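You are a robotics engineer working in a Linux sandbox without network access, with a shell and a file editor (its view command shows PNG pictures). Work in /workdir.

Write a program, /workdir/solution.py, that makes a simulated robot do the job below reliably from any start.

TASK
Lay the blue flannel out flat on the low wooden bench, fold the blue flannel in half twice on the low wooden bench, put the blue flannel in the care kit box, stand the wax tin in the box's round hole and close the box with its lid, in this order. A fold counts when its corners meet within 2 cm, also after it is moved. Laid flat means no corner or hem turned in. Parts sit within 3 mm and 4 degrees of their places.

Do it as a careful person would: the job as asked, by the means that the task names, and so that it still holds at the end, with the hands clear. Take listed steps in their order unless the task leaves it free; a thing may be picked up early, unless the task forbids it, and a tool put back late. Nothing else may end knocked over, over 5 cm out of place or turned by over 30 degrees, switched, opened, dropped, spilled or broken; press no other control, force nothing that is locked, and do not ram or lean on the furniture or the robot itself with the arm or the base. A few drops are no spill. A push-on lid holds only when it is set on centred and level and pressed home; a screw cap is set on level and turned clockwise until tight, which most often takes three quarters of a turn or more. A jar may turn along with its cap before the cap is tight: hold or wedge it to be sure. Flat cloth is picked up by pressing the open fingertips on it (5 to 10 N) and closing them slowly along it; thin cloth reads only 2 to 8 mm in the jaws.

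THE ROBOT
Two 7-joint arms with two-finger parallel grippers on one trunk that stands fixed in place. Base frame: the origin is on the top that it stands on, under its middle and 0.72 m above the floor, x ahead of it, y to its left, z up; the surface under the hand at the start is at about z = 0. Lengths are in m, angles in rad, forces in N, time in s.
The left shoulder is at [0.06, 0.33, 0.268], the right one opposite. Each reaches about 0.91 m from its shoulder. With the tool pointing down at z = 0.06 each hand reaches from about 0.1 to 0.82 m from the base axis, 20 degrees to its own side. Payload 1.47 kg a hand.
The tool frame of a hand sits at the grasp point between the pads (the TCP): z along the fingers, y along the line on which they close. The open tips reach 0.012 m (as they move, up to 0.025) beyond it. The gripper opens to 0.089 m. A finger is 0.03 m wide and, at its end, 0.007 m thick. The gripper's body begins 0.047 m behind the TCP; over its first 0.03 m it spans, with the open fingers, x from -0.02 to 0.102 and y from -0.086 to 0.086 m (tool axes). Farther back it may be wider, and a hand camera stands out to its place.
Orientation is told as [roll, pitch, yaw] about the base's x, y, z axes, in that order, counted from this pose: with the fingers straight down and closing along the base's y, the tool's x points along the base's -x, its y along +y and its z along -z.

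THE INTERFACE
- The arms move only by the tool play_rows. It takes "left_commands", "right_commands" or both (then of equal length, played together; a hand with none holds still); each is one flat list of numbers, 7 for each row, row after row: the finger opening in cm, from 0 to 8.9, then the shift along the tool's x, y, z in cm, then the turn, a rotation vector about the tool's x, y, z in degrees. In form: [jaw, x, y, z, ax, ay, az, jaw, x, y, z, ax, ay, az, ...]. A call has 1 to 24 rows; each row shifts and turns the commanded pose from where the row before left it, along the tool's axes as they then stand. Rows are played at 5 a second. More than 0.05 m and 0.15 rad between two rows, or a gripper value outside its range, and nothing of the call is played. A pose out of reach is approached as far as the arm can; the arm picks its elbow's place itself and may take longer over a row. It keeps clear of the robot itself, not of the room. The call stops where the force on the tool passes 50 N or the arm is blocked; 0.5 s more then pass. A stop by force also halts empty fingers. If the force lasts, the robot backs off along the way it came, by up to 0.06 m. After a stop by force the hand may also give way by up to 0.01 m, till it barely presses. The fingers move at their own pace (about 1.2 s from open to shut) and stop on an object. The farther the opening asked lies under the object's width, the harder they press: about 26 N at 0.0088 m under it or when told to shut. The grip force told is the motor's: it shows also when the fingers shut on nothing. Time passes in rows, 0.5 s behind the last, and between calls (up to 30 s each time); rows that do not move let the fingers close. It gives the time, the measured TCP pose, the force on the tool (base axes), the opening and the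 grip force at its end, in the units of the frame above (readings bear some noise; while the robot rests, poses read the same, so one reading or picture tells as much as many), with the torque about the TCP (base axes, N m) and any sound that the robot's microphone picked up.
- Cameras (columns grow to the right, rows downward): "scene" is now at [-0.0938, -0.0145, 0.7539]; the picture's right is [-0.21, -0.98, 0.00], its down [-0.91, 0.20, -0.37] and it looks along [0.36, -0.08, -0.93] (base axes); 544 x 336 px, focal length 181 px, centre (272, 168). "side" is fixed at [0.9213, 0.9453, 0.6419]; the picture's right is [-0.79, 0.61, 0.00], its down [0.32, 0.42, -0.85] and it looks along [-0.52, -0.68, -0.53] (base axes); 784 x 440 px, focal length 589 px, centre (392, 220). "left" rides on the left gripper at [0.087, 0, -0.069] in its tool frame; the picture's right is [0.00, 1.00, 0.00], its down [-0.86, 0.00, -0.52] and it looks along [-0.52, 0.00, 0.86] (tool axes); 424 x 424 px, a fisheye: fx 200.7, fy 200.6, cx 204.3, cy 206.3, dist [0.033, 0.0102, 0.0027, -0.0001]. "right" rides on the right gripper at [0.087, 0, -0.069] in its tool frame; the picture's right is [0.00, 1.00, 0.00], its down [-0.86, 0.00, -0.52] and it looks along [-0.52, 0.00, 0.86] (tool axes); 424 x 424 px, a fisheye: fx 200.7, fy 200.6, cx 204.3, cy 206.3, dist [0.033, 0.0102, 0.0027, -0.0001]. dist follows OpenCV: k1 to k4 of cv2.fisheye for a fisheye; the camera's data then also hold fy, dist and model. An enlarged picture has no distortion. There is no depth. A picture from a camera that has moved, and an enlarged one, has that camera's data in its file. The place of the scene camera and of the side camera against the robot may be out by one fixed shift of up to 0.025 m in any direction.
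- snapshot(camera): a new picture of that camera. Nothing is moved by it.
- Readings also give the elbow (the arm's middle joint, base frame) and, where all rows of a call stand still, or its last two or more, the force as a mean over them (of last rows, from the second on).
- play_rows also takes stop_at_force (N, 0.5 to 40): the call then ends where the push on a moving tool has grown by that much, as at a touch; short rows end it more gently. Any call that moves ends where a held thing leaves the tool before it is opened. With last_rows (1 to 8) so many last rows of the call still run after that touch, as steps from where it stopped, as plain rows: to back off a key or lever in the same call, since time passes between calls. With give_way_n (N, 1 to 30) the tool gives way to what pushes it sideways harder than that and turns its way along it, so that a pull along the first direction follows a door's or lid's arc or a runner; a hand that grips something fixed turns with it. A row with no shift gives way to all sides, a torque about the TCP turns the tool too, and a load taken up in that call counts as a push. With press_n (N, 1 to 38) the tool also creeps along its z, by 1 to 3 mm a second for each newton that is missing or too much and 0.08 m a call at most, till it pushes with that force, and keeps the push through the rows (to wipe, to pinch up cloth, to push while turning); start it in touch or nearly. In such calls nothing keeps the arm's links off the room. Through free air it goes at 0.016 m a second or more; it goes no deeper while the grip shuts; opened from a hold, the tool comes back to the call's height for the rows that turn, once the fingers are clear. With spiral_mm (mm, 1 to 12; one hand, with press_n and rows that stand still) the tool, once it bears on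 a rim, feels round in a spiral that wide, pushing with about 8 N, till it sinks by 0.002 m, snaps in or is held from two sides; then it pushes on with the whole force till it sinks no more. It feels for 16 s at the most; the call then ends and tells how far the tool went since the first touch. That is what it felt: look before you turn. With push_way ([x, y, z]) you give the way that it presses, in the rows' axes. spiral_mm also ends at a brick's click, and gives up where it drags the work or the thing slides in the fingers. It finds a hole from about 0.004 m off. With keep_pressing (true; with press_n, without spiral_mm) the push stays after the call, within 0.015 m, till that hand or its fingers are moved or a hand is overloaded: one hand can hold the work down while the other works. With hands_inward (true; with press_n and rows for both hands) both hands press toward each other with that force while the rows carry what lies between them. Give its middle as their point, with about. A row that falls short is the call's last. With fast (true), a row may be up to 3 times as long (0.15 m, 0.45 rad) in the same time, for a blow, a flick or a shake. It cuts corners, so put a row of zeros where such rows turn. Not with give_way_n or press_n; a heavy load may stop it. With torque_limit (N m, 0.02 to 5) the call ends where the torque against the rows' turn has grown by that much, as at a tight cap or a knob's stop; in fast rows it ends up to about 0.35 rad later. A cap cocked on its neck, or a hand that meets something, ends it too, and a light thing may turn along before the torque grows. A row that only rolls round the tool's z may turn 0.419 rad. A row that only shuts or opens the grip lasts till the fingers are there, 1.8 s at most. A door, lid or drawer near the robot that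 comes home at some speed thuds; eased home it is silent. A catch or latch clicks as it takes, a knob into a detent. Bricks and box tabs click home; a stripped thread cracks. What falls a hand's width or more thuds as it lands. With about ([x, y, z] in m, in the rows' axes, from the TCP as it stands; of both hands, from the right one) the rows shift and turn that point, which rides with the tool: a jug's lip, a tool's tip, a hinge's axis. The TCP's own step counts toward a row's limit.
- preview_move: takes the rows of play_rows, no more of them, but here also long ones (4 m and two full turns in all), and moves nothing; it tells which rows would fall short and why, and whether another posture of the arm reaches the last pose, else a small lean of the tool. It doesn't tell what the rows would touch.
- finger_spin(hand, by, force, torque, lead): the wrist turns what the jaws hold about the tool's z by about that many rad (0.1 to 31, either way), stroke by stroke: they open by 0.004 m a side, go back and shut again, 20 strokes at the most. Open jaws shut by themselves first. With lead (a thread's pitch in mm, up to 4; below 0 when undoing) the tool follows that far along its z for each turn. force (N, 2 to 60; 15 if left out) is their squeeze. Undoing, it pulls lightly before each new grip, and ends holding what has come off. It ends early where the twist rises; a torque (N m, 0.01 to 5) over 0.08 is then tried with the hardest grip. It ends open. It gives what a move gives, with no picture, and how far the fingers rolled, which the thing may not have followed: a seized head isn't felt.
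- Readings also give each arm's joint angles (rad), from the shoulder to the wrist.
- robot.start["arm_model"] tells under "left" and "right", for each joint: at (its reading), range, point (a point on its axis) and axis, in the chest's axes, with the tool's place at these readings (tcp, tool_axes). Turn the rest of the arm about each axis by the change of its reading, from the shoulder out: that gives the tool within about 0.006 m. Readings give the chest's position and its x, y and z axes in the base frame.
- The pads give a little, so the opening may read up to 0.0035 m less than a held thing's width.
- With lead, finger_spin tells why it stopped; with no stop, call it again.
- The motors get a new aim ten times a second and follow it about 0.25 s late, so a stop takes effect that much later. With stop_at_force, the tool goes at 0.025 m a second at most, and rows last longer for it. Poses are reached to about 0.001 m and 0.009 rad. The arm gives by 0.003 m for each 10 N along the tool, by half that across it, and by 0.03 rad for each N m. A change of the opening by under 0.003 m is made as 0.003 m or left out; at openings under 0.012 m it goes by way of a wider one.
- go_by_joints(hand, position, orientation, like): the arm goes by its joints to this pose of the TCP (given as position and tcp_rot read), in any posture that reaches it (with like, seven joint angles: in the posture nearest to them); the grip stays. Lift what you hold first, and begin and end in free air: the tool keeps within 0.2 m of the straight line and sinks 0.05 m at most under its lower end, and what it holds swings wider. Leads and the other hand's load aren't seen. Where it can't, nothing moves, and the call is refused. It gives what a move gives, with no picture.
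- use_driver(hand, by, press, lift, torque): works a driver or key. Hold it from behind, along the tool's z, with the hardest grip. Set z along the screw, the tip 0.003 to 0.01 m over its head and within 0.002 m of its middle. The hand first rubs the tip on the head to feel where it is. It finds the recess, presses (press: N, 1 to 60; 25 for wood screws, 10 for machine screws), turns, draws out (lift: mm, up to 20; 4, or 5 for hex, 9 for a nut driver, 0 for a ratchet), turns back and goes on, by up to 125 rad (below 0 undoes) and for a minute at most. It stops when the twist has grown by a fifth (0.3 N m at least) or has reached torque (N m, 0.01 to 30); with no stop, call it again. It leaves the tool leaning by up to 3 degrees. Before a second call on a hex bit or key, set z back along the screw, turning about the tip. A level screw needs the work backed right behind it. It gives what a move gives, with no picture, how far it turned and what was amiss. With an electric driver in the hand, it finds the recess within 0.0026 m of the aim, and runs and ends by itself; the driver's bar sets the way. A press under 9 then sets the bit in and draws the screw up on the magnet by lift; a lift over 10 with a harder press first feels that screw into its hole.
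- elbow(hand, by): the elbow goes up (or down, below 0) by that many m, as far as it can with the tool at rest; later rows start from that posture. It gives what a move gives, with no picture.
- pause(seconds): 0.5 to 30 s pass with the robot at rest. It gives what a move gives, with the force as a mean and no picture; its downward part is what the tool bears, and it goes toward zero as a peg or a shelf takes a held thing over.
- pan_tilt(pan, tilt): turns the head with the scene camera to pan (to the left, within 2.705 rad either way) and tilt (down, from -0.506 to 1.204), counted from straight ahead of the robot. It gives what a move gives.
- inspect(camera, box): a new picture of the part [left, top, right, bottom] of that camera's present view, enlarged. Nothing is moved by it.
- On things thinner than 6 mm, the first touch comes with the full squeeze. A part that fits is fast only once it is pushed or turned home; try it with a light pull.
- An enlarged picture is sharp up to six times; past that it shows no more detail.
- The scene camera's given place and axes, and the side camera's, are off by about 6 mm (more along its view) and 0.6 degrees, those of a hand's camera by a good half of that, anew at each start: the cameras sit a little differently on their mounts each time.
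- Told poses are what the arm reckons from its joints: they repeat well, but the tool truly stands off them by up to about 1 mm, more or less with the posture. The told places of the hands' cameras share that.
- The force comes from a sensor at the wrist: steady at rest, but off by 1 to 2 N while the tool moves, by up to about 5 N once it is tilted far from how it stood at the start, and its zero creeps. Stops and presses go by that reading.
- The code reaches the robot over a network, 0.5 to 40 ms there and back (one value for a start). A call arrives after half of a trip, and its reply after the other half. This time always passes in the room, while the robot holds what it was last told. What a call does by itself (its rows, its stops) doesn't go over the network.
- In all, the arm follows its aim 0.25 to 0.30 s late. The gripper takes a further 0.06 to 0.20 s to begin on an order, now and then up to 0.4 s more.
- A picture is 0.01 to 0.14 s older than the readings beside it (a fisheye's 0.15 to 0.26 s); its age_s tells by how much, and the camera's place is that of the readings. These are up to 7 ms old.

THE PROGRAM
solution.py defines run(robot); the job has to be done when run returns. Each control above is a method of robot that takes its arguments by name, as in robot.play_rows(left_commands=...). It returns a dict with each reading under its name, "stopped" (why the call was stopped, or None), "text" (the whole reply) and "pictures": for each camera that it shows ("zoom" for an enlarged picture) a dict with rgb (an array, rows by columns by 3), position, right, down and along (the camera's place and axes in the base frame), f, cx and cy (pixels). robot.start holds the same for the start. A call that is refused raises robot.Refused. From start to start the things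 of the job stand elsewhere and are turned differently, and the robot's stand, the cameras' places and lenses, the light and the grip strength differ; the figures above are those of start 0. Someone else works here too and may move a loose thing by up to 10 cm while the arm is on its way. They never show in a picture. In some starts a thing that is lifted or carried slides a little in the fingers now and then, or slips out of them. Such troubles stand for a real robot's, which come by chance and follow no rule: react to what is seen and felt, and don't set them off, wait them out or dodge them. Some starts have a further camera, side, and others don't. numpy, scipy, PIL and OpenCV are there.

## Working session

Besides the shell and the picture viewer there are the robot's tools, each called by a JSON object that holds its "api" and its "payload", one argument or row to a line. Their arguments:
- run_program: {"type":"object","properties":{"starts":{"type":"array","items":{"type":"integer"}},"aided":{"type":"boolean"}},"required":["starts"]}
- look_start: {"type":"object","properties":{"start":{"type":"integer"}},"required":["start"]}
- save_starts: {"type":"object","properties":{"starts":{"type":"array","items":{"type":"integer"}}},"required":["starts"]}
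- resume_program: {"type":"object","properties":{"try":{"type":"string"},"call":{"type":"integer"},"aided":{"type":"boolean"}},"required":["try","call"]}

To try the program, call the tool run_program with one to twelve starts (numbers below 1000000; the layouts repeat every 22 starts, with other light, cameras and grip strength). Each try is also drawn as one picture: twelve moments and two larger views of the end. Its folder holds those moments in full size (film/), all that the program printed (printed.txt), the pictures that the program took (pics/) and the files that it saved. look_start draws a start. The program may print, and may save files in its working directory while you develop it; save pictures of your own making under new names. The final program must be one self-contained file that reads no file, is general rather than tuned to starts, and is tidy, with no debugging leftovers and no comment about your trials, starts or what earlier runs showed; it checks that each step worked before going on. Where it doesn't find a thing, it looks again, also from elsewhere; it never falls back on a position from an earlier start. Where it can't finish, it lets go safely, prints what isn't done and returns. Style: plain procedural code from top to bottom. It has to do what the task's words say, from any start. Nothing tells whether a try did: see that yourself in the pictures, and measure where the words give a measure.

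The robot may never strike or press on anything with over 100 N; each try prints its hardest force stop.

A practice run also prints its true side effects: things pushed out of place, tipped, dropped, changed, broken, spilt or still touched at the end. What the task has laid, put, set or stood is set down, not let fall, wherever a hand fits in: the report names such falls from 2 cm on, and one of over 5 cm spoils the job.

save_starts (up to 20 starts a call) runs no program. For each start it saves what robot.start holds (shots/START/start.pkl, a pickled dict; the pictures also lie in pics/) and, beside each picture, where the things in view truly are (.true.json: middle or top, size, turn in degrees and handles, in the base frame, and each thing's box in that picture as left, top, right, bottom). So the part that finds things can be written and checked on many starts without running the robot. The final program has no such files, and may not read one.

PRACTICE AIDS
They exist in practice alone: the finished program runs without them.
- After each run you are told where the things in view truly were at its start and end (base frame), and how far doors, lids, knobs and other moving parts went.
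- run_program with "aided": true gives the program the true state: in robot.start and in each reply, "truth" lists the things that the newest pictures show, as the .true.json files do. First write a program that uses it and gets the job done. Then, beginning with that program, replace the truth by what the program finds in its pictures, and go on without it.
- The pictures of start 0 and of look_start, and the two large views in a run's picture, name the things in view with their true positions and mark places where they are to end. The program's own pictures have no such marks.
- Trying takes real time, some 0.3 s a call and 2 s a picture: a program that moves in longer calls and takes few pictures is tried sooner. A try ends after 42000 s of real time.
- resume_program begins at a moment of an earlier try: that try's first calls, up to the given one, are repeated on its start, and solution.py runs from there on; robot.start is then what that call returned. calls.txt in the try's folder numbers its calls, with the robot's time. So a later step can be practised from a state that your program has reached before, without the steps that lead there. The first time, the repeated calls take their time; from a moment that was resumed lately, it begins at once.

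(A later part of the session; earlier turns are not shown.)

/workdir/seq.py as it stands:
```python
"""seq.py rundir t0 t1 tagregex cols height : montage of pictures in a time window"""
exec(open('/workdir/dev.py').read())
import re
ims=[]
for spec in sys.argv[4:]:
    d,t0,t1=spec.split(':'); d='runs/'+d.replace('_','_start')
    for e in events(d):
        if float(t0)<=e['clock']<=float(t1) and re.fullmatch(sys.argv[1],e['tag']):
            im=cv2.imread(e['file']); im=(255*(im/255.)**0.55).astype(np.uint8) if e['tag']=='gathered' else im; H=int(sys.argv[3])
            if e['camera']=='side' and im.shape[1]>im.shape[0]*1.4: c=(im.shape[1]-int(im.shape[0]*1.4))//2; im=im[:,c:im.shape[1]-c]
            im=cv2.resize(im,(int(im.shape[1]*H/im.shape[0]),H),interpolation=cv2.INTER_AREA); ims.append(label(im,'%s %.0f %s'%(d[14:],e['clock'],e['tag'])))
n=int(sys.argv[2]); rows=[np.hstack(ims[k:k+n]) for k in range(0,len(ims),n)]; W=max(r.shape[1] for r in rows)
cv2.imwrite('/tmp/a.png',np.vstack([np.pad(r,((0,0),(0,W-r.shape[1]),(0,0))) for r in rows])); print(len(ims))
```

{"api": "run_program", "payload": {
  "starts": [242,243,246,247,251,253,255,256,259,260,261,263],
  "aided": true
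}}

```text
start 242: the program ran to its end; ended at 284 s after 193 calls; force stops 0; side effects: none; picture: runs/079_start242/film.png
truly, at the start (base frame, m): blue flannel middle [0.418, 0.038, 0.019], its own corners [[0.378, -0.034, 0.003], [0.475, 0.015, 0.002], [0.465, 0.14, 0.003], [0.331, 0.003, 0.003]], 28% lying open; low wooden bench top [0.297, 0.099, 0.0], turned 45.0 degrees; care kit box inside top [0.711, 0.159, 0.005], turned 45.0 degrees; red wax tin middle [0.146, -0.088, 0.016], turned 47.0 degrees; maple box lid middle [0.263, -0.256, 0.018], turned 51.0 degrees; care kit box middle [0.686, 0.184, 0.022], turned 45.0 degrees
truly, at the end (base frame, m): blue flannel middle [0.716, 0.164, 0.01], its own corners [[0.618, 0.165, 0.006], [0.618, 0.161, 0.018], [0.615, 0.161, 0.018], [0.621, 0.171, 0.008]], 25% lying open; low wooden bench top [0.297, 0.099, 0.0], turned 45.0 degrees; care kit box inside top [0.711, 0.159, 0.005], turned 45.0 degrees; red wax tin middle [0.146, -0.088, 0.016], turned 47.0 degrees; maple box lid middle [0.263, -0.256, 0.018], turned 51.0 degrees; care kit box middle [0.686, 0.184, 0.022], turned 45.0 degrees

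start 243: the program ran to its end; ended at 249 s after 186 calls; force stops 0; side effects: none; picture: runs/079_start243/film.png
truly, at the start (base frame, m): blue flannel middle [0.445, 0.057, 0.017], its own corners [[0.433, -0.042, 0.017], [0.512, 0.041, 0.001], [0.443, 0.183, 0.001], [0.349, 0.013, 0.002]], 29% lying open; low wooden bench top [0.297, 0.17, 0.0], turned 45.0 degrees; care kit box inside top [0.711, 0.23, 0.005], turned 45.0 degrees; red wax tin middle [0.124, -0.018, 0.016], turned 48.0 degrees; maple box lid middle [0.24, -0.173, 0.018], turned -57.0 degrees
truly, at the end (base frame, m): blue flannel middle [0.396, 0.164, 0.004], its own corners [[0.42, -0.032, 0.001], [0.59, 0.163, 0.002], [0.386, 0.365, 0.001], [0.195, 0.149, 0.003]], 92% lying open; low wooden bench top [0.297, 0.17, 0.0], turned 45.0 degrees; care kit box inside top [0.711, 0.23, 0.005], turned 45.0 degrees; red wax tin middle [0.124, -0.018, 0.016], turned 48.0 degrees; maple box lid middle [0.24, -0.173, 0.018], turned -57.0 degrees

start 246: the program ran to its end; ended at 284 s after 192 calls; force stops 0; side effects: none; picture: runs/079_start246/film.png
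truly, at the start (base frame, m): blue flannel middle [0.422, 0.048, 0.018], its own corners [[0.391, -0.03, 0.001], [0.489, 0.018, 0.002], [0.463, 0.152, 0.001], [0.304, 0.021, 0.003]], 30% lying open; low wooden bench top [0.297, 0.17, 0.0], turned 45.0 degrees; care kit box inside top [0.711, 0.23, 0.005], turned 45.0 degrees; red wax tin middle [0.112, -0.02, 0.016], turned 52.0 degrees; maple box lid middle [0.215, -0.185, 0.018], turned 138.0 degrees; care kit box middle [0.686, 0.254, 0.022], turned 45.0 degrees
truly, at the end (base frame, m): blue flannel middle [0.711, 0.231, 0.01], its own corners [[0.614, 0.23, 0.006], [0.62, 0.232, 0.013], [0.611, 0.223, 0.022], [0.613, 0.23, 0.008]], 26% lying open; low wooden bench top [0.297, 0.17, 0.0], turned 45.0 degrees; care kit box inside top [0.711, 0.23, 0.005], turned 45.0 degrees; red wax tin middle [0.112, -0.02, 0.016], turned 52.0 degrees; maple box lid middle [0.215, -0.185, 0.018], turned 138.0 degrees; care kit box middle [0.686, 0.254, 0.022], turned 45.0 degrees; maple neck middle [0.516, 0.192, -0.222], turned 45.0 degrees

start 247: the program ran to its end; ended at 298 s after 195 calls; force stops 0; side effects: none; picture: runs/079_start247/film.png
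truly, at the start (base frame, m): blue flannel middle [0.444, -0.025, 0.018], its own corners [[0.41, -0.104, 0.007], [0.509, -0.055, 0.002], [0.454, 0.104, 0.001], [0.348, -0.061, 0.003]], 28% lying open; low wooden bench top [0.262, 0.134, 0.0], turned 45.0 degrees; care kit box inside top [0.675, 0.194, 0.005], turned 45.0 degrees; red wax tin middle [0.093, -0.043, 0.016], turned 56.0 degrees; maple box lid middle [0.226, -0.195, 0.018], turned -42.0 degrees; care kit box middle [0.651, 0.219, 0.022], turned 45.0 degrees
truly, at the end (base frame, m): blue flannel middle [0.675, 0.196, 0.009], its own corners [[0.575, 0.192, 0.006], [0.582, 0.2, 0.016], [0.575, 0.189, 0.019], [0.576, 0.19, 0.009]], 26% lying open; low wooden bench top [0.262, 0.134, 0.0], turned 45.0 degrees; care kit box inside top [0.675, 0.194, 0.005], turned 45.0 degrees; red wax tin middle [0.093, -0.043, 0.016], turned 56.0 degrees; maple box lid middle [0.227, -0.206, 0.018], turned -43.0 degrees; care kit box middle [0.651, 0.219, 0.022], turned 45.0 degrees

start 251: the program ran to its end; ended at 290 s after 193 calls; force stops 0; side effects: none; picture: runs/079_start251/film.png
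truly, at the start (base frame, m): blue flannel middle [0.452, 0.018, 0.017], its own corners [[0.446, -0.073, 0.01], [0.518, 0.008, 0.001], [0.46, 0.121, 0.001], [0.353, -0.056, 0.002]], 30% lying open; low wooden bench top [0.297, 0.17, 0.0], turned 45.0 degrees; care kit box inside top [0.711, 0.23, 0.005], turned 45.0 degrees; red wax tin middle [0.13, -0.007, 0.016], turned 59.0 degrees; maple box lid middle [0.264, -0.189, 0.018], turned -18.0 degrees
truly, at the end (base frame, m): blue flannel middle [0.715, 0.237, 0.009], its own corners [[0.616, 0.236, 0.006], [0.622, 0.245, 0.014], [0.615, 0.235, 0.018], [0.616, 0.237, 0.008]], 24% lying open; low wooden bench top [0.297, 0.17, 0.0], turned 45.0 degrees; care kit box inside top [0.711, 0.23, 0.005], turned 45.0 degrees; red wax tin middle [0.13, -0.007, 0.016], turned 59.0 degrees; maple box lid middle [0.264, -0.204, 0.018], turned -19.0 degrees; care kit box middle [0.686, 0.254, 0.022], turned 45.0 degrees

start 253: the program ran to its end; ended at 287 s after 196 calls; force stops 0; side effects: none; picture: runs/079_start253/film.png
truly, at the start (base frame, m): blue flannel middle [0.455, 0.08, 0.018], its own corners [[0.439, -0.001, 0.006], [0.512, 0.077, 0.001], [0.465, 0.193, 0.001], [0.364, 0.019, 0.004]], 30% lying open; low wooden bench top [0.297, 0.17, 0.0], turned 45.0 degrees; care kit box inside top [0.711, 0.23, 0.005], turned 45.0 degrees; red wax tin middle [0.124, -0.026, 0.016], turned 47.0 degrees; maple box lid middle [0.26, -0.179, 0.018], turned 114.0 degrees
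truly, at the end (base frame, m): blue flannel middle [0.714, 0.232, 0.01], its own corners [[0.617, 0.223, 0.006], [0.616, 0.231, 0.016], [0.614, 0.228, 0.016], [0.617, 0.223, 0.01]], 25% lying open; low wooden bench top [0.297, 0.17, 0.0], turned 45.0 degrees; care kit box inside top [0.711, 0.23, 0.005], turned 45.0 degrees; red wax tin middle [0.124, -0.026, 0.016], turned 47.0 degrees; maple box lid middle [0.26, -0.179, 0.018], turned 114.0 degrees; care kit box middle [0.686, 0.254, 0.022], turned 45.0 degrees; maple neck middle [0.516, 0.192, -0.222], turned 45.0 degrees

start 255: the program ran to its end; ended at 284 s after 196 calls; force stops 0; side effects: none; picture: runs/079_start255/film.png
truly, at the start (base frame, m): blue flannel middle [0.359, 0.099, 0.017], its own corners [[0.329, 0.005, 0.008], [0.42, 0.082, 0.002], [0.388, 0.195, 0.003], [0.251, 0.062, 0.002]], 28% lying open; low wooden bench top [0.297, 0.17, 0.0], turned 45.0 degrees; care kit box inside top [0.711, 0.23, 0.005], turned 45.0 degrees; red wax tin middle [0.126, -0.011, 0.016], turned 74.0 degrees; maple box lid middle [0.22, -0.223, 0.018], turned 43.0 degrees; care kit box middle [0.686, 0.254, 0.022], turned 45.0 degrees
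truly, at the end (base frame, m): blue flannel middle [0.712, 0.232, 0.01], its own corners [[0.619, 0.246, 0.006], [0.61, 0.231, 0.014], [0.607, 0.229, 0.013], [0.62, 0.246, 0.008]], 26% lying open; low wooden bench top [0.297, 0.17, 0.0], turned 45.0 degrees; care kit box inside top [0.711, 0.23, 0.005], turned 45.0 degrees; red wax tin middle [0.126, -0.011, 0.016], turned 74.0 degrees; maple box lid middle [0.22, -0.223, 0.018], turned 43.0 degrees; care kit box middle [0.686, 0.254, 0.022], turned 45.0 degrees; maple neck middle [0.516, 0.192, -0.222], turned 45.0 degrees

start 256: the program ran to its end; ended at 270 s after 182 calls; force stops 0; side effects: none; picture: runs/079_start256/film.png
truly, at the start (base frame, m): blue flannel middle [0.415, 0.028, 0.018], its own corners [[0.378, -0.056, 0.002], [0.477, 0.006, 0.002], [0.456, 0.149, 0.001], [0.29, -0.001, 0.003]], 34% lying open; low wooden bench top [0.297, 0.17, 0.0], turned 45.0 degrees; care kit box inside top [0.711, 0.23, 0.005], turned 45.0 degrees; red wax tin middle [0.133, -0.009, 0.016], turned 32.0 degrees; maple box lid middle [0.234, -0.159, 0.018], turned 126.0 degrees
truly, at the end (base frame, m): blue flannel middle [0.712, 0.228, 0.009], its own corners [[0.617, 0.227, 0.006], [0.614, 0.224, 0.013], [0.612, 0.221, 0.008], [0.617, 0.226, 0.008]], 26% lying open; low wooden bench top [0.297, 0.17, 0.0], turned 45.0 degrees; care kit box inside top [0.711, 0.23, 0.005], turned 45.0 degrees; red wax tin middle [0.133, -0.009, 0.016], turned 32.0 degrees; maple box lid middle [0.237, -0.202, 0.018], turned 126.0 degrees; care kit box middle [0.686, 0.254, 0.022], turned 45.0 degrees

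start 259: the program ran to its end; ended at 327 s after 226 calls; force stops 0; side effects: none; picture: runs/079_start259/film.png
truly, at the start (base frame, m): blue flannel middle [0.455, 0.062, 0.017], its own corners [[0.452, -0.009, 0.001], [0.529, 0.059, 0.002], [0.454, 0.166, 0.004], [0.364, 0.005, 0.003]], 30% lying open; low wooden bench top [0.297, 0.17, 0.0], turned 45.0 degrees; care kit box inside top [0.711, 0.23, 0.005], turned 45.0 degrees; red wax tin middle [0.112, -0.021, 0.016], turned 51.0 degrees; maple box lid middle [0.25, -0.18, 0.018], turned 116.0 degrees; care kit box middle [0.686, 0.254, 0.022], turned 45.0 degrees
truly, at the end (base frame, m): blue flannel middle [0.713, 0.232, 0.009], its own corners [[0.614, 0.228, 0.006], [0.618, 0.232, 0.017], [0.614, 0.225, 0.018], [0.613, 0.229, 0.009]], 26% lying open; low wooden bench top [0.297, 0.17, 0.0], turned 45.0 degrees; care kit box inside top [0.711, 0.23, 0.005], turned 45.0 degrees; red wax tin middle [0.112, -0.021, 0.016], turned 51.0 degrees; maple box lid middle [0.25, -0.181, 0.018], turned 116.0 degrees; care kit box middle [0.686, 0.254, 0.022], turned 45.0 degrees

start 260: the program ran to its end; ended at 288 s after 195 calls; force stops 0; side effects: none; picture: runs/079_start260/film.png
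truly, at the start (base frame, m): blue flannel middle [0.408, 0.036, 0.02], its own corners [[0.391, -0.051, 0.009], [0.468, 0.023, 0.003], [0.429, 0.147, 0.001], [0.32, -0.008, 0.003]], 30% lying open; low wooden bench top [0.297, 0.17, 0.0], turned 45.0 degrees; care kit box inside top [0.711, 0.23, 0.005], turned 45.0 degrees; red wax tin middle [0.12, -0.018, 0.016], turned 53.0 degrees; maple box lid middle [0.208, -0.213, 0.018], turned -135.0 degrees
truly, at the end (base frame, m): blue flannel middle [0.715, 0.233, 0.01], its own corners [[0.616, 0.23, 0.006], [0.618, 0.228, 0.019], [0.617, 0.231, 0.018], [0.615, 0.231, 0.008]], 25% lying open; low wooden bench top [0.297, 0.17, 0.0], turned 45.0 degrees; care kit box inside top [0.711, 0.23, 0.005], turned 45.0 degrees; red wax tin middle [0.12, -0.018, 0.016], turned 53.0 degrees; maple box lid middle [0.208, -0.213, 0.018], turned -135.0 degrees; care kit box middle [0.686, 0.254, 0.022], turned 45.0 degrees

start 261: the program ran to its end; ended at 252 s after 167 calls; force stops 0; side effects: none; picture: runs/079_start261/film.png
truly, at the start (base frame, m): blue flannel middle [0.397, 0.089, 0.02], its own corners [[0.34, 0.014, 0.004], [0.447, 0.05, 0.002], [0.472, 0.181, 0.001], [0.303, 0.084, 0.003]], 30% lying open; low wooden bench top [0.297, 0.17, 0.0], turned 45.0 degrees; care kit box inside top [0.711, 0.23, 0.005], turned 45.0 degrees; red wax tin middle [0.146, -0.015, 0.016], turned 47.0 degrees; maple box lid middle [0.211, -0.226, 0.018], turned 46.0 degrees; care kit box middle [0.686, 0.254, 0.022], turned 45.0 degrees
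truly, at the end (base frame, m): blue flannel middle [0.713, 0.234, 0.009], its own corners [[0.615, 0.228, 0.006], [0.617, 0.231, 0.016], [0.614, 0.225, 0.017], [0.614, 0.227, 0.009]], 26% lying open; low wooden bench top [0.297, 0.17, 0.0], turned 45.0 degrees; care kit box inside top [0.711, 0.23, 0.005], turned 45.0 degrees; red wax tin middle [0.146, -0.015, 0.016], turned 47.0 degrees; maple box lid middle [0.211, -0.226, 0.018], turned 46.0 degrees; care kit box middle [0.686, 0.254, 0.022], turned 45.0 degrees

start 263: the program ran to its end; ended at 250 s after 163 calls; force stops 0; side effects: none; picture: runs/079_start263/film.png
truly, at the start (base frame, m): blue flannel middle [0.394, 0.021, 0.018], its own corners [[0.355, -0.05, 0.008], [0.46, -0.01, 0.002], [0.412, 0.145, 0.001], [0.301, -0.01, 0.003]], 28% lying open; low wooden bench top [0.297, 0.17, 0.0], turned 45.0 degrees; care kit box inside top [0.711, 0.23, 0.005], turned 45.0 degrees; red wax tin middle [0.124, -0.025, 0.016], turned 36.0 degrees; maple box lid middle [0.22, -0.213, 0.018], turned -141.0 degrees; care kit box middle [0.686, 0.255, 0.022], turned 45.0 degrees
truly, at the end (base frame, m): blue flannel middle [0.71, 0.236, 0.01], its own corners [[0.615, 0.238, 0.006], [0.615, 0.246, 0.015], [0.609, 0.234, 0.013], [0.615, 0.237, 0.008]], 26% lying open; low wooden bench top [0.297, 0.17, 0.0], turned 45.0 degrees; care kit box inside top [0.711, 0.23, 0.005], turned 45.0 degrees; red wax tin middle [0.124, -0.025, 0.016], turned 36.0 degrees; maple box lid middle [0.22, -0.213, 0.018], turned -141.0 degrees; care kit box middle [0.686, 0.255, 0.022], turned 45.0 degrees; maple neck middle [0.516, 0.192, -0.222], turned 45.0 degrees
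```

```bash
cd /workdir; for d in runs/078_start*; do echo == $d $(grep -o "aside[0-9.]* give[0-9.]* share[0-9.]*" $d/log.txt); awk '/STAT/{f=1} f' $d/log.txt | grep -A11 "hem [lr] axis" | grep -v "scooped" | cut -c1-230; done
```

```text
== runs/078_start*grep: runs/078_start*/log.txt: No such file or directory
awk: fatal: cannot open file `runs/078_start*/log.txt' for reading: No such file or directory
```

```bash
cd /workdir; for d in runs/079_start*; do echo == $d $(grep -o "aside[0-9.]* give[0-9.]* share[0-9.]*" $d/log.txt); awk '/STAT/{f=1} f' $d/log.txt | grep -A11 "hem [lr] axis" | grep -v "scooped" | cut -c1-200; done; awk '/STAT/{f=1} f' runs/079_start243/log.txt | cut -c1-400
```

```text
== runs/079_start242 aside0 give0.007 share0.6
 203s s1 a0.51 [4 7] o0.51 z13: hem l axis9 far-300 l(z-0.9 Fz12.5 Fo-1.4 inner0.64) r(z-2.0 Fz11.8 Fo-1.6 inner0.55) l3.6/r6.7 
    lifted w4.0/4.4 top40 0(-12 2 z1) 1(-256 -4 z16) 2(-255 1 z23) 3(-9 3 z2) l4.0/r4.4 
    down w4.0/4.4 top40 0(-11 2 z1) 1(-50 -7 z16) 2(-49 -1 z23) 3(-7 2 z2) 
    released w23.9/23.5 top20 0(-11 2 z1) 1(-3 -4 z15) 2(1 -1 z20) 3(-8 3 z2) 
    left w52.7/52.7 top19 0(-11 2 z1) 1(4 -4 z11) 2(8 -0 z11) 3(-7 3 z3) 
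 245s s2 a0.27 [22] o0.27 z19: L159 0(-10 1 z1) 1(5 -4 z11) 2(10 -0 z11) 3(-5 3 z3) l4.0 
    lifted w4.0 top55 0(-9 1 z1) 1(6 -4 z12) 2(10 -0 z12) 3(-7 3 z3) 
 275s s3 a0.25 [18] o0.24 z31: L152 0(2 1 z6) 1(2 -3 z24) 2(2 -0 z22) 3(-5 3 z8) 
    pressed w0.0 top31 0(-0 0 z6) 1(2 -3 z18) 2(5 -0 z18) 3(-7 3 z8)
== runs/079_start243 aside0.004 give0.007 share0.6
== runs/079_start246 aside0 give0.012 share0.6
 203s s1 a0.52 [2 5] o0.52 z11: hem l axis14 far-301 l(z-1.3 Fz12.7 Fo-1.2 inner0.65) r(z-2.5 Fz12.4 Fo-2.2 inner0.62) l8.8/r4.8 
    lifted w3.5/4.8 top37 0(-16 4 z1) 1(-253 -8 z18) 2(-254 1 z21) 3(-16 5 z2) l3.5/r4.8 
    down w3.5/4.8 top39 0(-13 2 z1) 1(-51 -9 z20) 2(-50 0 z23) 3(-11 5 z3) 
    released w23.5/23.5 top23 0(-11 4 z1) 1(-9 1 z9) 2(-2 4 z21) 3(-10 6 z3) 
    left w52.8/52.4 top17 0(-0 1 z1) 1(6 -1 z7) 2(18 -0 z14) 3(0 4 z3) 
 244s s2 a0.28 [22] o0.27 z17: L161 0(-6 1 z1) 1(-0 -2 z7) 2(12 -1 z14) 3(-6 3 z3) l6.4 
    lifted w4.0 top55 0(-5 1 z1) 1(-1 -4 z7) 2(10 -1 z16) 3(-4 4 z3) 
 275s s3 a0.26 [18] o0.25 z29: L156 0(1 2 z6) 1(-9 -2 z13) 2(6 -2 z23) 3(1 2 z8) 
    pressed w0.0 top29 0(-0 1 z6) 1(-6 -1 z13) 2(6 -2 z22) 3(0 2 z8)
== runs/079_start247 aside0.004 give0.012 share0.6
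 220s s1 a0.51 [3 6] o0.51 z12: hem l axis13 far-299 l(z-1.3 Fz10.6 Fo-1.5 inner0.69) r(z-2.1 Fz12.3 Fo-1.0 inner0.61) l4.1/r6.7 
    lifted w4.1/6.4 top40 0(-12 5 z1) 1(-263 1 z7) 2(-254 3 z24) 3(-12 4 z4) l4.1/r6.4 
    down w4.1/6.4 top37 0(-10 4 z1) 1(-60 2 z7) 2(-49 5 z21) 3(-9 3 z4) 
    released w24.1/24.4 top20 0(-10 4 z1) 1(-7 5 z16) 2(-2 5 z18) 3(-9 3 z3) 
    left w53.1/52.5 top18 0(-7 3 z1) 1(1 6 z9) 2(6 5 z8) 3(-5 3 z3) 
 260s s2 a0.27 [15] o0.27 z18: L157 0(-6 -1 z1) 1(2 1 z9) 2(7 1 z8) 3(-4 -1 z3) l5.5 
    lifted w4.3 top56 0(-5 -0 z1) 1(0 0 z11) 2(7 -1 z9) 3(-3 0 z3) 
 290s s3 a0.26 [15] o0.26 z25: L153 0(2 1 z6) 1(-8 2 z17) 2(4 -2 z21) 3(3 -1 z9) 
    pressed w0.0 top25 0(2 1 z6) 1(-9 2 z16) 2(4 -1 z19) 3(3 -1 z9)
== runs/079_start251 aside0 give0.007 share0.68
 213s s1 a0.52 [2 5] o0.51 z11: hem l axis19 far-301 l(z-1.5 Fz12.1 Fo-1.6 inner0.65) r(z-1.7 Fz12.0 Fo-1.6 inner0.68) l9.9/r5.1 
    lifted w3.5/5.1 top40 0(-12 1 z1) 1(-254 -3 z19) 2(-254 3 z24) 3(-11 3 z3) l3.5/r5.1 
    down w3.5/5.1 top42 0(-6 0 z1) 1(-51 -4 z20) 2(-51 0 z27) 3(-5 1 z2) 
    released w23.7/24.0 top32 0(-6 0 z1) 1(-32 -1 z26) 2(-2 -2 z24) 3(-5 1 z2) 
    left w53.1/53.1 top20 0(-4 -0 z1) 1(-0 1 z9) 2(10 0 z13) 3(-2 1 z3) 
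 254s s2 a0.28 [18] o0.27 z20: L161 0(-5 -1 z1) 1(-1 0 z9) 2(9 -0 z13) 3(-3 1 z3) l6.4 
    lifted w3.8 top55 0(-2 -1 z1) 1(-4 1 z10) 2(7 -1 z14) 3(-1 1 z3) 
 281s s3 a0.26 [17] o0.24 z24: L153 0(3 -0 z6) 1(-7 1 z17) 2(1 -1 z23) 3(3 -0 z8) 
    pressed w0.0 top24 0(2 -1 z6) 1(-8 1 z14) 2(4 -1 z18) 3(2 -0 z8)
== runs/079_start253 aside0.004 give0.007 share0.68
 211s s1 a0.53 [2 4] o0.51 z12: hem l axis15 far-303 l(z-1.6 Fz12.5 Fo-2.2 inner0.69) r(z-1.7 Fz11.3 Fo-1.3 inner0.63) l3.9/r9.4 
    lifted w3.9/4.7 top39 0(-15 -1 z1) 1(-269 -8 z11) 2(-257 2 z24) 3(-15 0 z2) l3.9/r4.7 
    down w3.9/4.7 top38 0(-12 -1 z1) 1(-60 -7 z9) 2(-49 4 z22) 3(-12 0 z2) 
    released w24.2/24.2 top21 0(-12 -1 z1) 1(-7 0 z12) 2(1 1 z17) 3(-11 1 z2) 
    left w52.3/52.6 top18 0(-10 -1 z1) 1(3 -0 z9) 2(7 2 z9) 3(-9 1 z3) 
 250s s2 a0.28 [19] o0.27 z18: L160 0(-8 -2 z1) 1(5 -0 z9) 2(9 2 z9) 3(-6 1 z3) l4.3 
    lifted w3.9 top55 0(-7 -2 z1) 1(4 -0 z9) 2(9 2 z9) 3(-6 0 z3) 
 279s s3 a0.26 [16] o0.25 z27: L157 0(3 -3 z6) 1(-4 4 z19) 2(-1 2 z19) 3(2 -3 z10) 
    pressed w0.0 top27 0(2 -3 z6) 1(-3 3 z16) 2(0 3 z16) 3(2 -3 z10)
== runs/079_start255 aside0 give0.012 share0.68
 205s s1 a0.52 [4 5] o0.52 z12: hem l axis9 far-299 l(z-1.3 Fz12.2 Fo-2.2 inner0.62) r(z-2.2 Fz12.7 Fo-1.1 inner0.62) l4.4/r5.2 
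    lifted w3.6/4.8 top41 0(-16 -2 z1) 1(-266 -6 z6) 2(-255 1 z26) 3(-13 0 z2) l3.6/r4.8 
    down w4.0/4.8 top41 0(-16 -2 z1) 1(-62 -7 z8) 2(-50 -0 z26) 3(-13 0 z2) 
    released w24.0/24.0 top22 0(-17 -2 z1) 1(-1 -6 z11) 2(6 -4 z13) 3(-13 0 z3) 
    left w52.8/52.8 top17 0(-16 -2 z1) 1(4 -4 z8) 2(8 -2 z7) 3(-12 2 z3) 
 245s s2 a0.28 [25] o0.28 z17: L161 0(-12 -0 z1) 1(8 -2 z8) 2(12 -1 z7) 3(-8 3 z3) l6.0 
    lifted w4.4 top55 0(-11 -2 z1) 1(9 -1 z8) 2(12 2 z7) 3(-10 1 z3) 
 276s s3 a0.26 [22] o0.26 z34: L155 0(-9 2 z6) 1(7 -2 z15) 2(11 -2 z14) 3(-9 1 z8) 
    pressed w0.0 top34 0(-9 2 z6) 1(8 -2 z14) 2(11 -1 z13) 3(-10 1 z8)
== runs/079_start256 aside0.004 give0.012 share0.68
 191s s1 a0.52 [2 5] o0.51 z10: hem l axis20 far-301 l(z-1.3 Fz12.5 Fo-1.4 inner0.58) r(z-2.4 Fz11.9 Fo-1.1 inner0.69) l6.4/r5.9 
    lifted w6.4/4.8 top32 0(-15 1 z1) 1(-269 -8 z13) 2(-256 -10 z21) 3(-13 2 z2) l6.4/r4.8 
    down w6.4/4.8 top33 0(-11 0 z1) 1(-63 -4 z12) 2(-50 -8 z20) 3(-9 1 z3) 
    released w24.4/24.1 top19 0(-11 0 z1) 1(-2 1 z16) 2(6 2 z5) 3(-10 2 z3) 
    left w52.9/53.2 top18 0(-9 -0 z1) 1(5 3 z7) 2(10 3 z2) 3(-7 1 z2) 
 230s s2 a0.28 [19] o0.27 z18: L159 0(-9 -2 z1) 1(5 1 z7) 2(10 1 z2) 3(-7 -1 z2) l6.7 
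    lifted w4.5 top56 0(-6 -2 z1) 1(2 1 z8) 2(8 2 z3) 3(-4 -1 z2) 
 262s s3 a0.26 [11] o0.26 z28: L153 0(-3 0 z6) 1(0 -0 z16) 2(5 -0 z9) 3(-2 0 z8) 
    pressed w0.0 top28 0(-3 0 z6) 1(1 0 z13) 2(5 -0 z8) 3(-2 -0 z8)
== runs/079_start259 aside0 give0.007 share0.76
 250s s1 a0.52 [3 4] o0.51 z13: hem l axis15 far-300 l(z-0.6 Fz12.0 Fo-0.9 inner0.64) r(z-2.1 Fz11.1 Fo-0.9 inner0.58) l3.5/r5.9 
    lifted w3.5/5.9 top40 0(-14 -1 z1) 1(-262 1 z6) 2(-254 3 z23) 3(-13 1 z3) l3.5/r5.9 
    down w3.5/5.9 top38 0(-11 -2 z1) 1(-60 1 z8) 2(-50 1 z21) 3(-7 -0 z3) 
    released w23.5/24.0 top20 0(-11 -2 z1) 1(-3 -2 z12) 2(3 -2 z13) 3(-7 1 z3) 
    left w53.2/52.9 top18 0(-7 -2 z1) 1(4 -1 z9) 2(8 -2 z9) 3(-4 1 z3) 
 289s s2 a0.27 [17] o0.27 z18: L158 0(-8 -1 z1) 1(4 -0 z9) 2(8 -1 z9) 3(-4 2 z3) l7.3 
    lifted w4.1 top53 0(-6 0 z1) 1(2 -2 z9) 2(7 -1 z9) 3(-3 3 z3) 
 319s s3 a0.26 [15] o0.26 z22: L153 0(1 0 z6) 1(-5 -0 z20) 2(2 -2 z20) 3(1 2 z10) 
    pressed w0.0 top22 0(1 0 z6) 1(-5 0 z17) 2(3 -2 z18) 3(1 2 z9)
== runs/079_start260 aside0.004 give0.007 share0.76
 215s s1 a0.52 [3 4] o0.51 z11: hem l axis10 far-301 l(z-1.3 Fz11.4 Fo-0.1 inner0.77) r(z-1.5 Fz11.2 Fo-0.2 inner0.55) l7.0/r10.1 
    lifted w3.5/4.7 top40 0(-16 0 z1) 1(-267 -7 z10) 2(-253 1 z25) 3(-13 2 z2) l3.5/r4.7 
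    down w3.5/4.7 top41 0(-12 -1 z1) 1(-63 -4 z11) 2(-49 3 z25) 3(-8 0 z2) 
    released w23.8/23.8 top21 0(-12 -1 z1) 1(-2 -10 z14) 2(2 -4 z16) 3(-8 1 z3) 
    left w53.0/52.6 top19 0(-11 -0 z1) 1(4 -10 z10) 2(7 -3 z10) 3(-8 1 z3) 
 253s s2 a0.27 [20] o0.27 z19: L159 0(-9 3 z1) 1(6 -7 z10) 2(9 -0 z10) 3(-6 4 z3) l3.9 
    lifted w3.9 top57 0(-10 1 z1) 1(7 -4 z8) 2(11 -0 z7) 3(-8 3 z3) 
 280s s3 a0.25 [16] o0.25 z29: L153 0(1 0 z6) 1(-0 -2 z22) 2(-2 0 z22) 3(1 2 z9) 
    pressed w0.0 top29 0(0 0 z6) 1(0 -2 z19) 2(-1 0 z18) 3(0 2 z8)
== runs/079_start261 aside0 give0.012 share0.76
 177s s1 a0.52 [3 5] o0.51 z11: hem l axis15 far-301 l(z-1.6 Fz12.0 Fo-1.6 inner0.57) r(z-2.4 Fz12.6 Fo-2.5 inner0.57) l4.0/r6.4 
    lifted w4.0/6.0 top38 0(-13 -3 z1) 1(-265 1 z7) 2(-255 2 z22) 3(-10 -1 z2) l4.0/r6.0 
    down w4.0/6.0 top37 0(-10 -4 z1) 1(-61 -1 z8) 2(-51 -1 z20) 3(-8 -2 z3) 
    released w24.0/24.0 top20 0(-10 -4 z1) 1(-8 -1 z14) 2(-2 -2 z17) 3(-7 -1 z2) 
    left w53.2/52.8 top17 0(-6 -4 z1) 1(1 0 z8) 2(5 -1 z8) 3(-4 -1 z3) 
 217s s2 a0.27 [13] o0.27 z17: L158 0(-5 -2 z1) 1(2 2 z8) 2(6 0 z8) 3(-3 0 z3) l6.4 
    lifted w4.4 top54 0(-4 -1 z1) 1(1 -0 z10) 2(6 -1 z10) 3(-2 2 z3) 
 244s s3 a0.26 [15] o0.26 z22: L152 0(0 1 z6) 1(-3 0 z20) 2(1 -1 z21) 3(2 1 z9) 
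    pressed w0.0 top22 0(-0 0 z6) 1(-4 1 z16) 2(3 -1 z17) 3(1 0 z9)
== runs/079_start263 aside0.004 give0.012 share0.76
 177s s1 a0.51 [2 4] o0.51 z10: hem l axis14 far-300 l(z-2.1 Fz12.7 Fo-1.3 inner0.69) r(z-1.6 Fz12.2 Fo-0.7 inner0.52) l6.5/r3.6 
    lifted w6.5/3.6 top33 0(-12 1 z1) 1(-262 4 z7) 2(-256 -9 z21) 3(-11 -0 z3) l6.5/r3.6 
    down w6.5/3.6 top33 0(-12 1 z1) 1(-60 3 z8) 2(-50 -9 z19) 3(-10 0 z3) 
    released w24.5/23.8 top27 0(-12 1 z1) 1(-52 2 z14) 2(-40 -1 z27) 3(-10 0 z3) 
    left w52.9/52.9 top30 0(13 -0 z1) 1(-27 1 z9) 2(-8 -2 z25) 3(14 0 z3) 
 214s s2 a0.24 [42] o0.25 z30: L157 0(15 0 z1) 1(-25 1 z9) 2(-6 -2 z25) 3(16 0 z3) l4.7 
    lifted w4.3 top59 0(19 2 z1) 1(-26 -2 z10) 2(-13 -3 z14) 3(20 2 z3) 
 241s s3 a0.26 [14] o0.26 z28: L155 0(-0 -1 z6) 1(-7 3 z17) 2(7 0 z15) 3(0 -2 z8) 
    pressed w0.0 top28 0(-0 -2 z6) 1(-6 4 z15) 2(7 0 z13) 3(0 -2 z8)
[ 248.5  1448] STAT aside0.004 give0.007 share0.6 
 30s sNone a0.29 [102 116] o0.29 z60: pair(l2* r3)drag37 tease r3(60,30):54 
 67s sNone a0.33 [126 138 159 212] o0.33 z60: pair(l2* r3)drag19 (44,56)z0.3 l2.8 (60,60)z-0.2 r2.8 span213 
 129s sNone a0.71 [210 220 263 289] o0.70 z19: pair(l1* r0)drag37 tease l1(60,28):62 
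 156s sNone a0.80 [194 277 285 289] o0.80 z25: hem0 199 lx:38/rx:38 
 180s sNone a0.83 [213 279 287 295] o0.83 z20: pair(lx r0*)drag64 (60,60)z-0.3 r2.8 !! no second corner can be taken !! the flannel would not lie as it should
```

```bash
cd /workdir && python3 seq.py "flap.*|zoom" 9 235 079_263:176:216 079_256:190:232 079_251:212:256 079_261:176:219
```

```text
36
```

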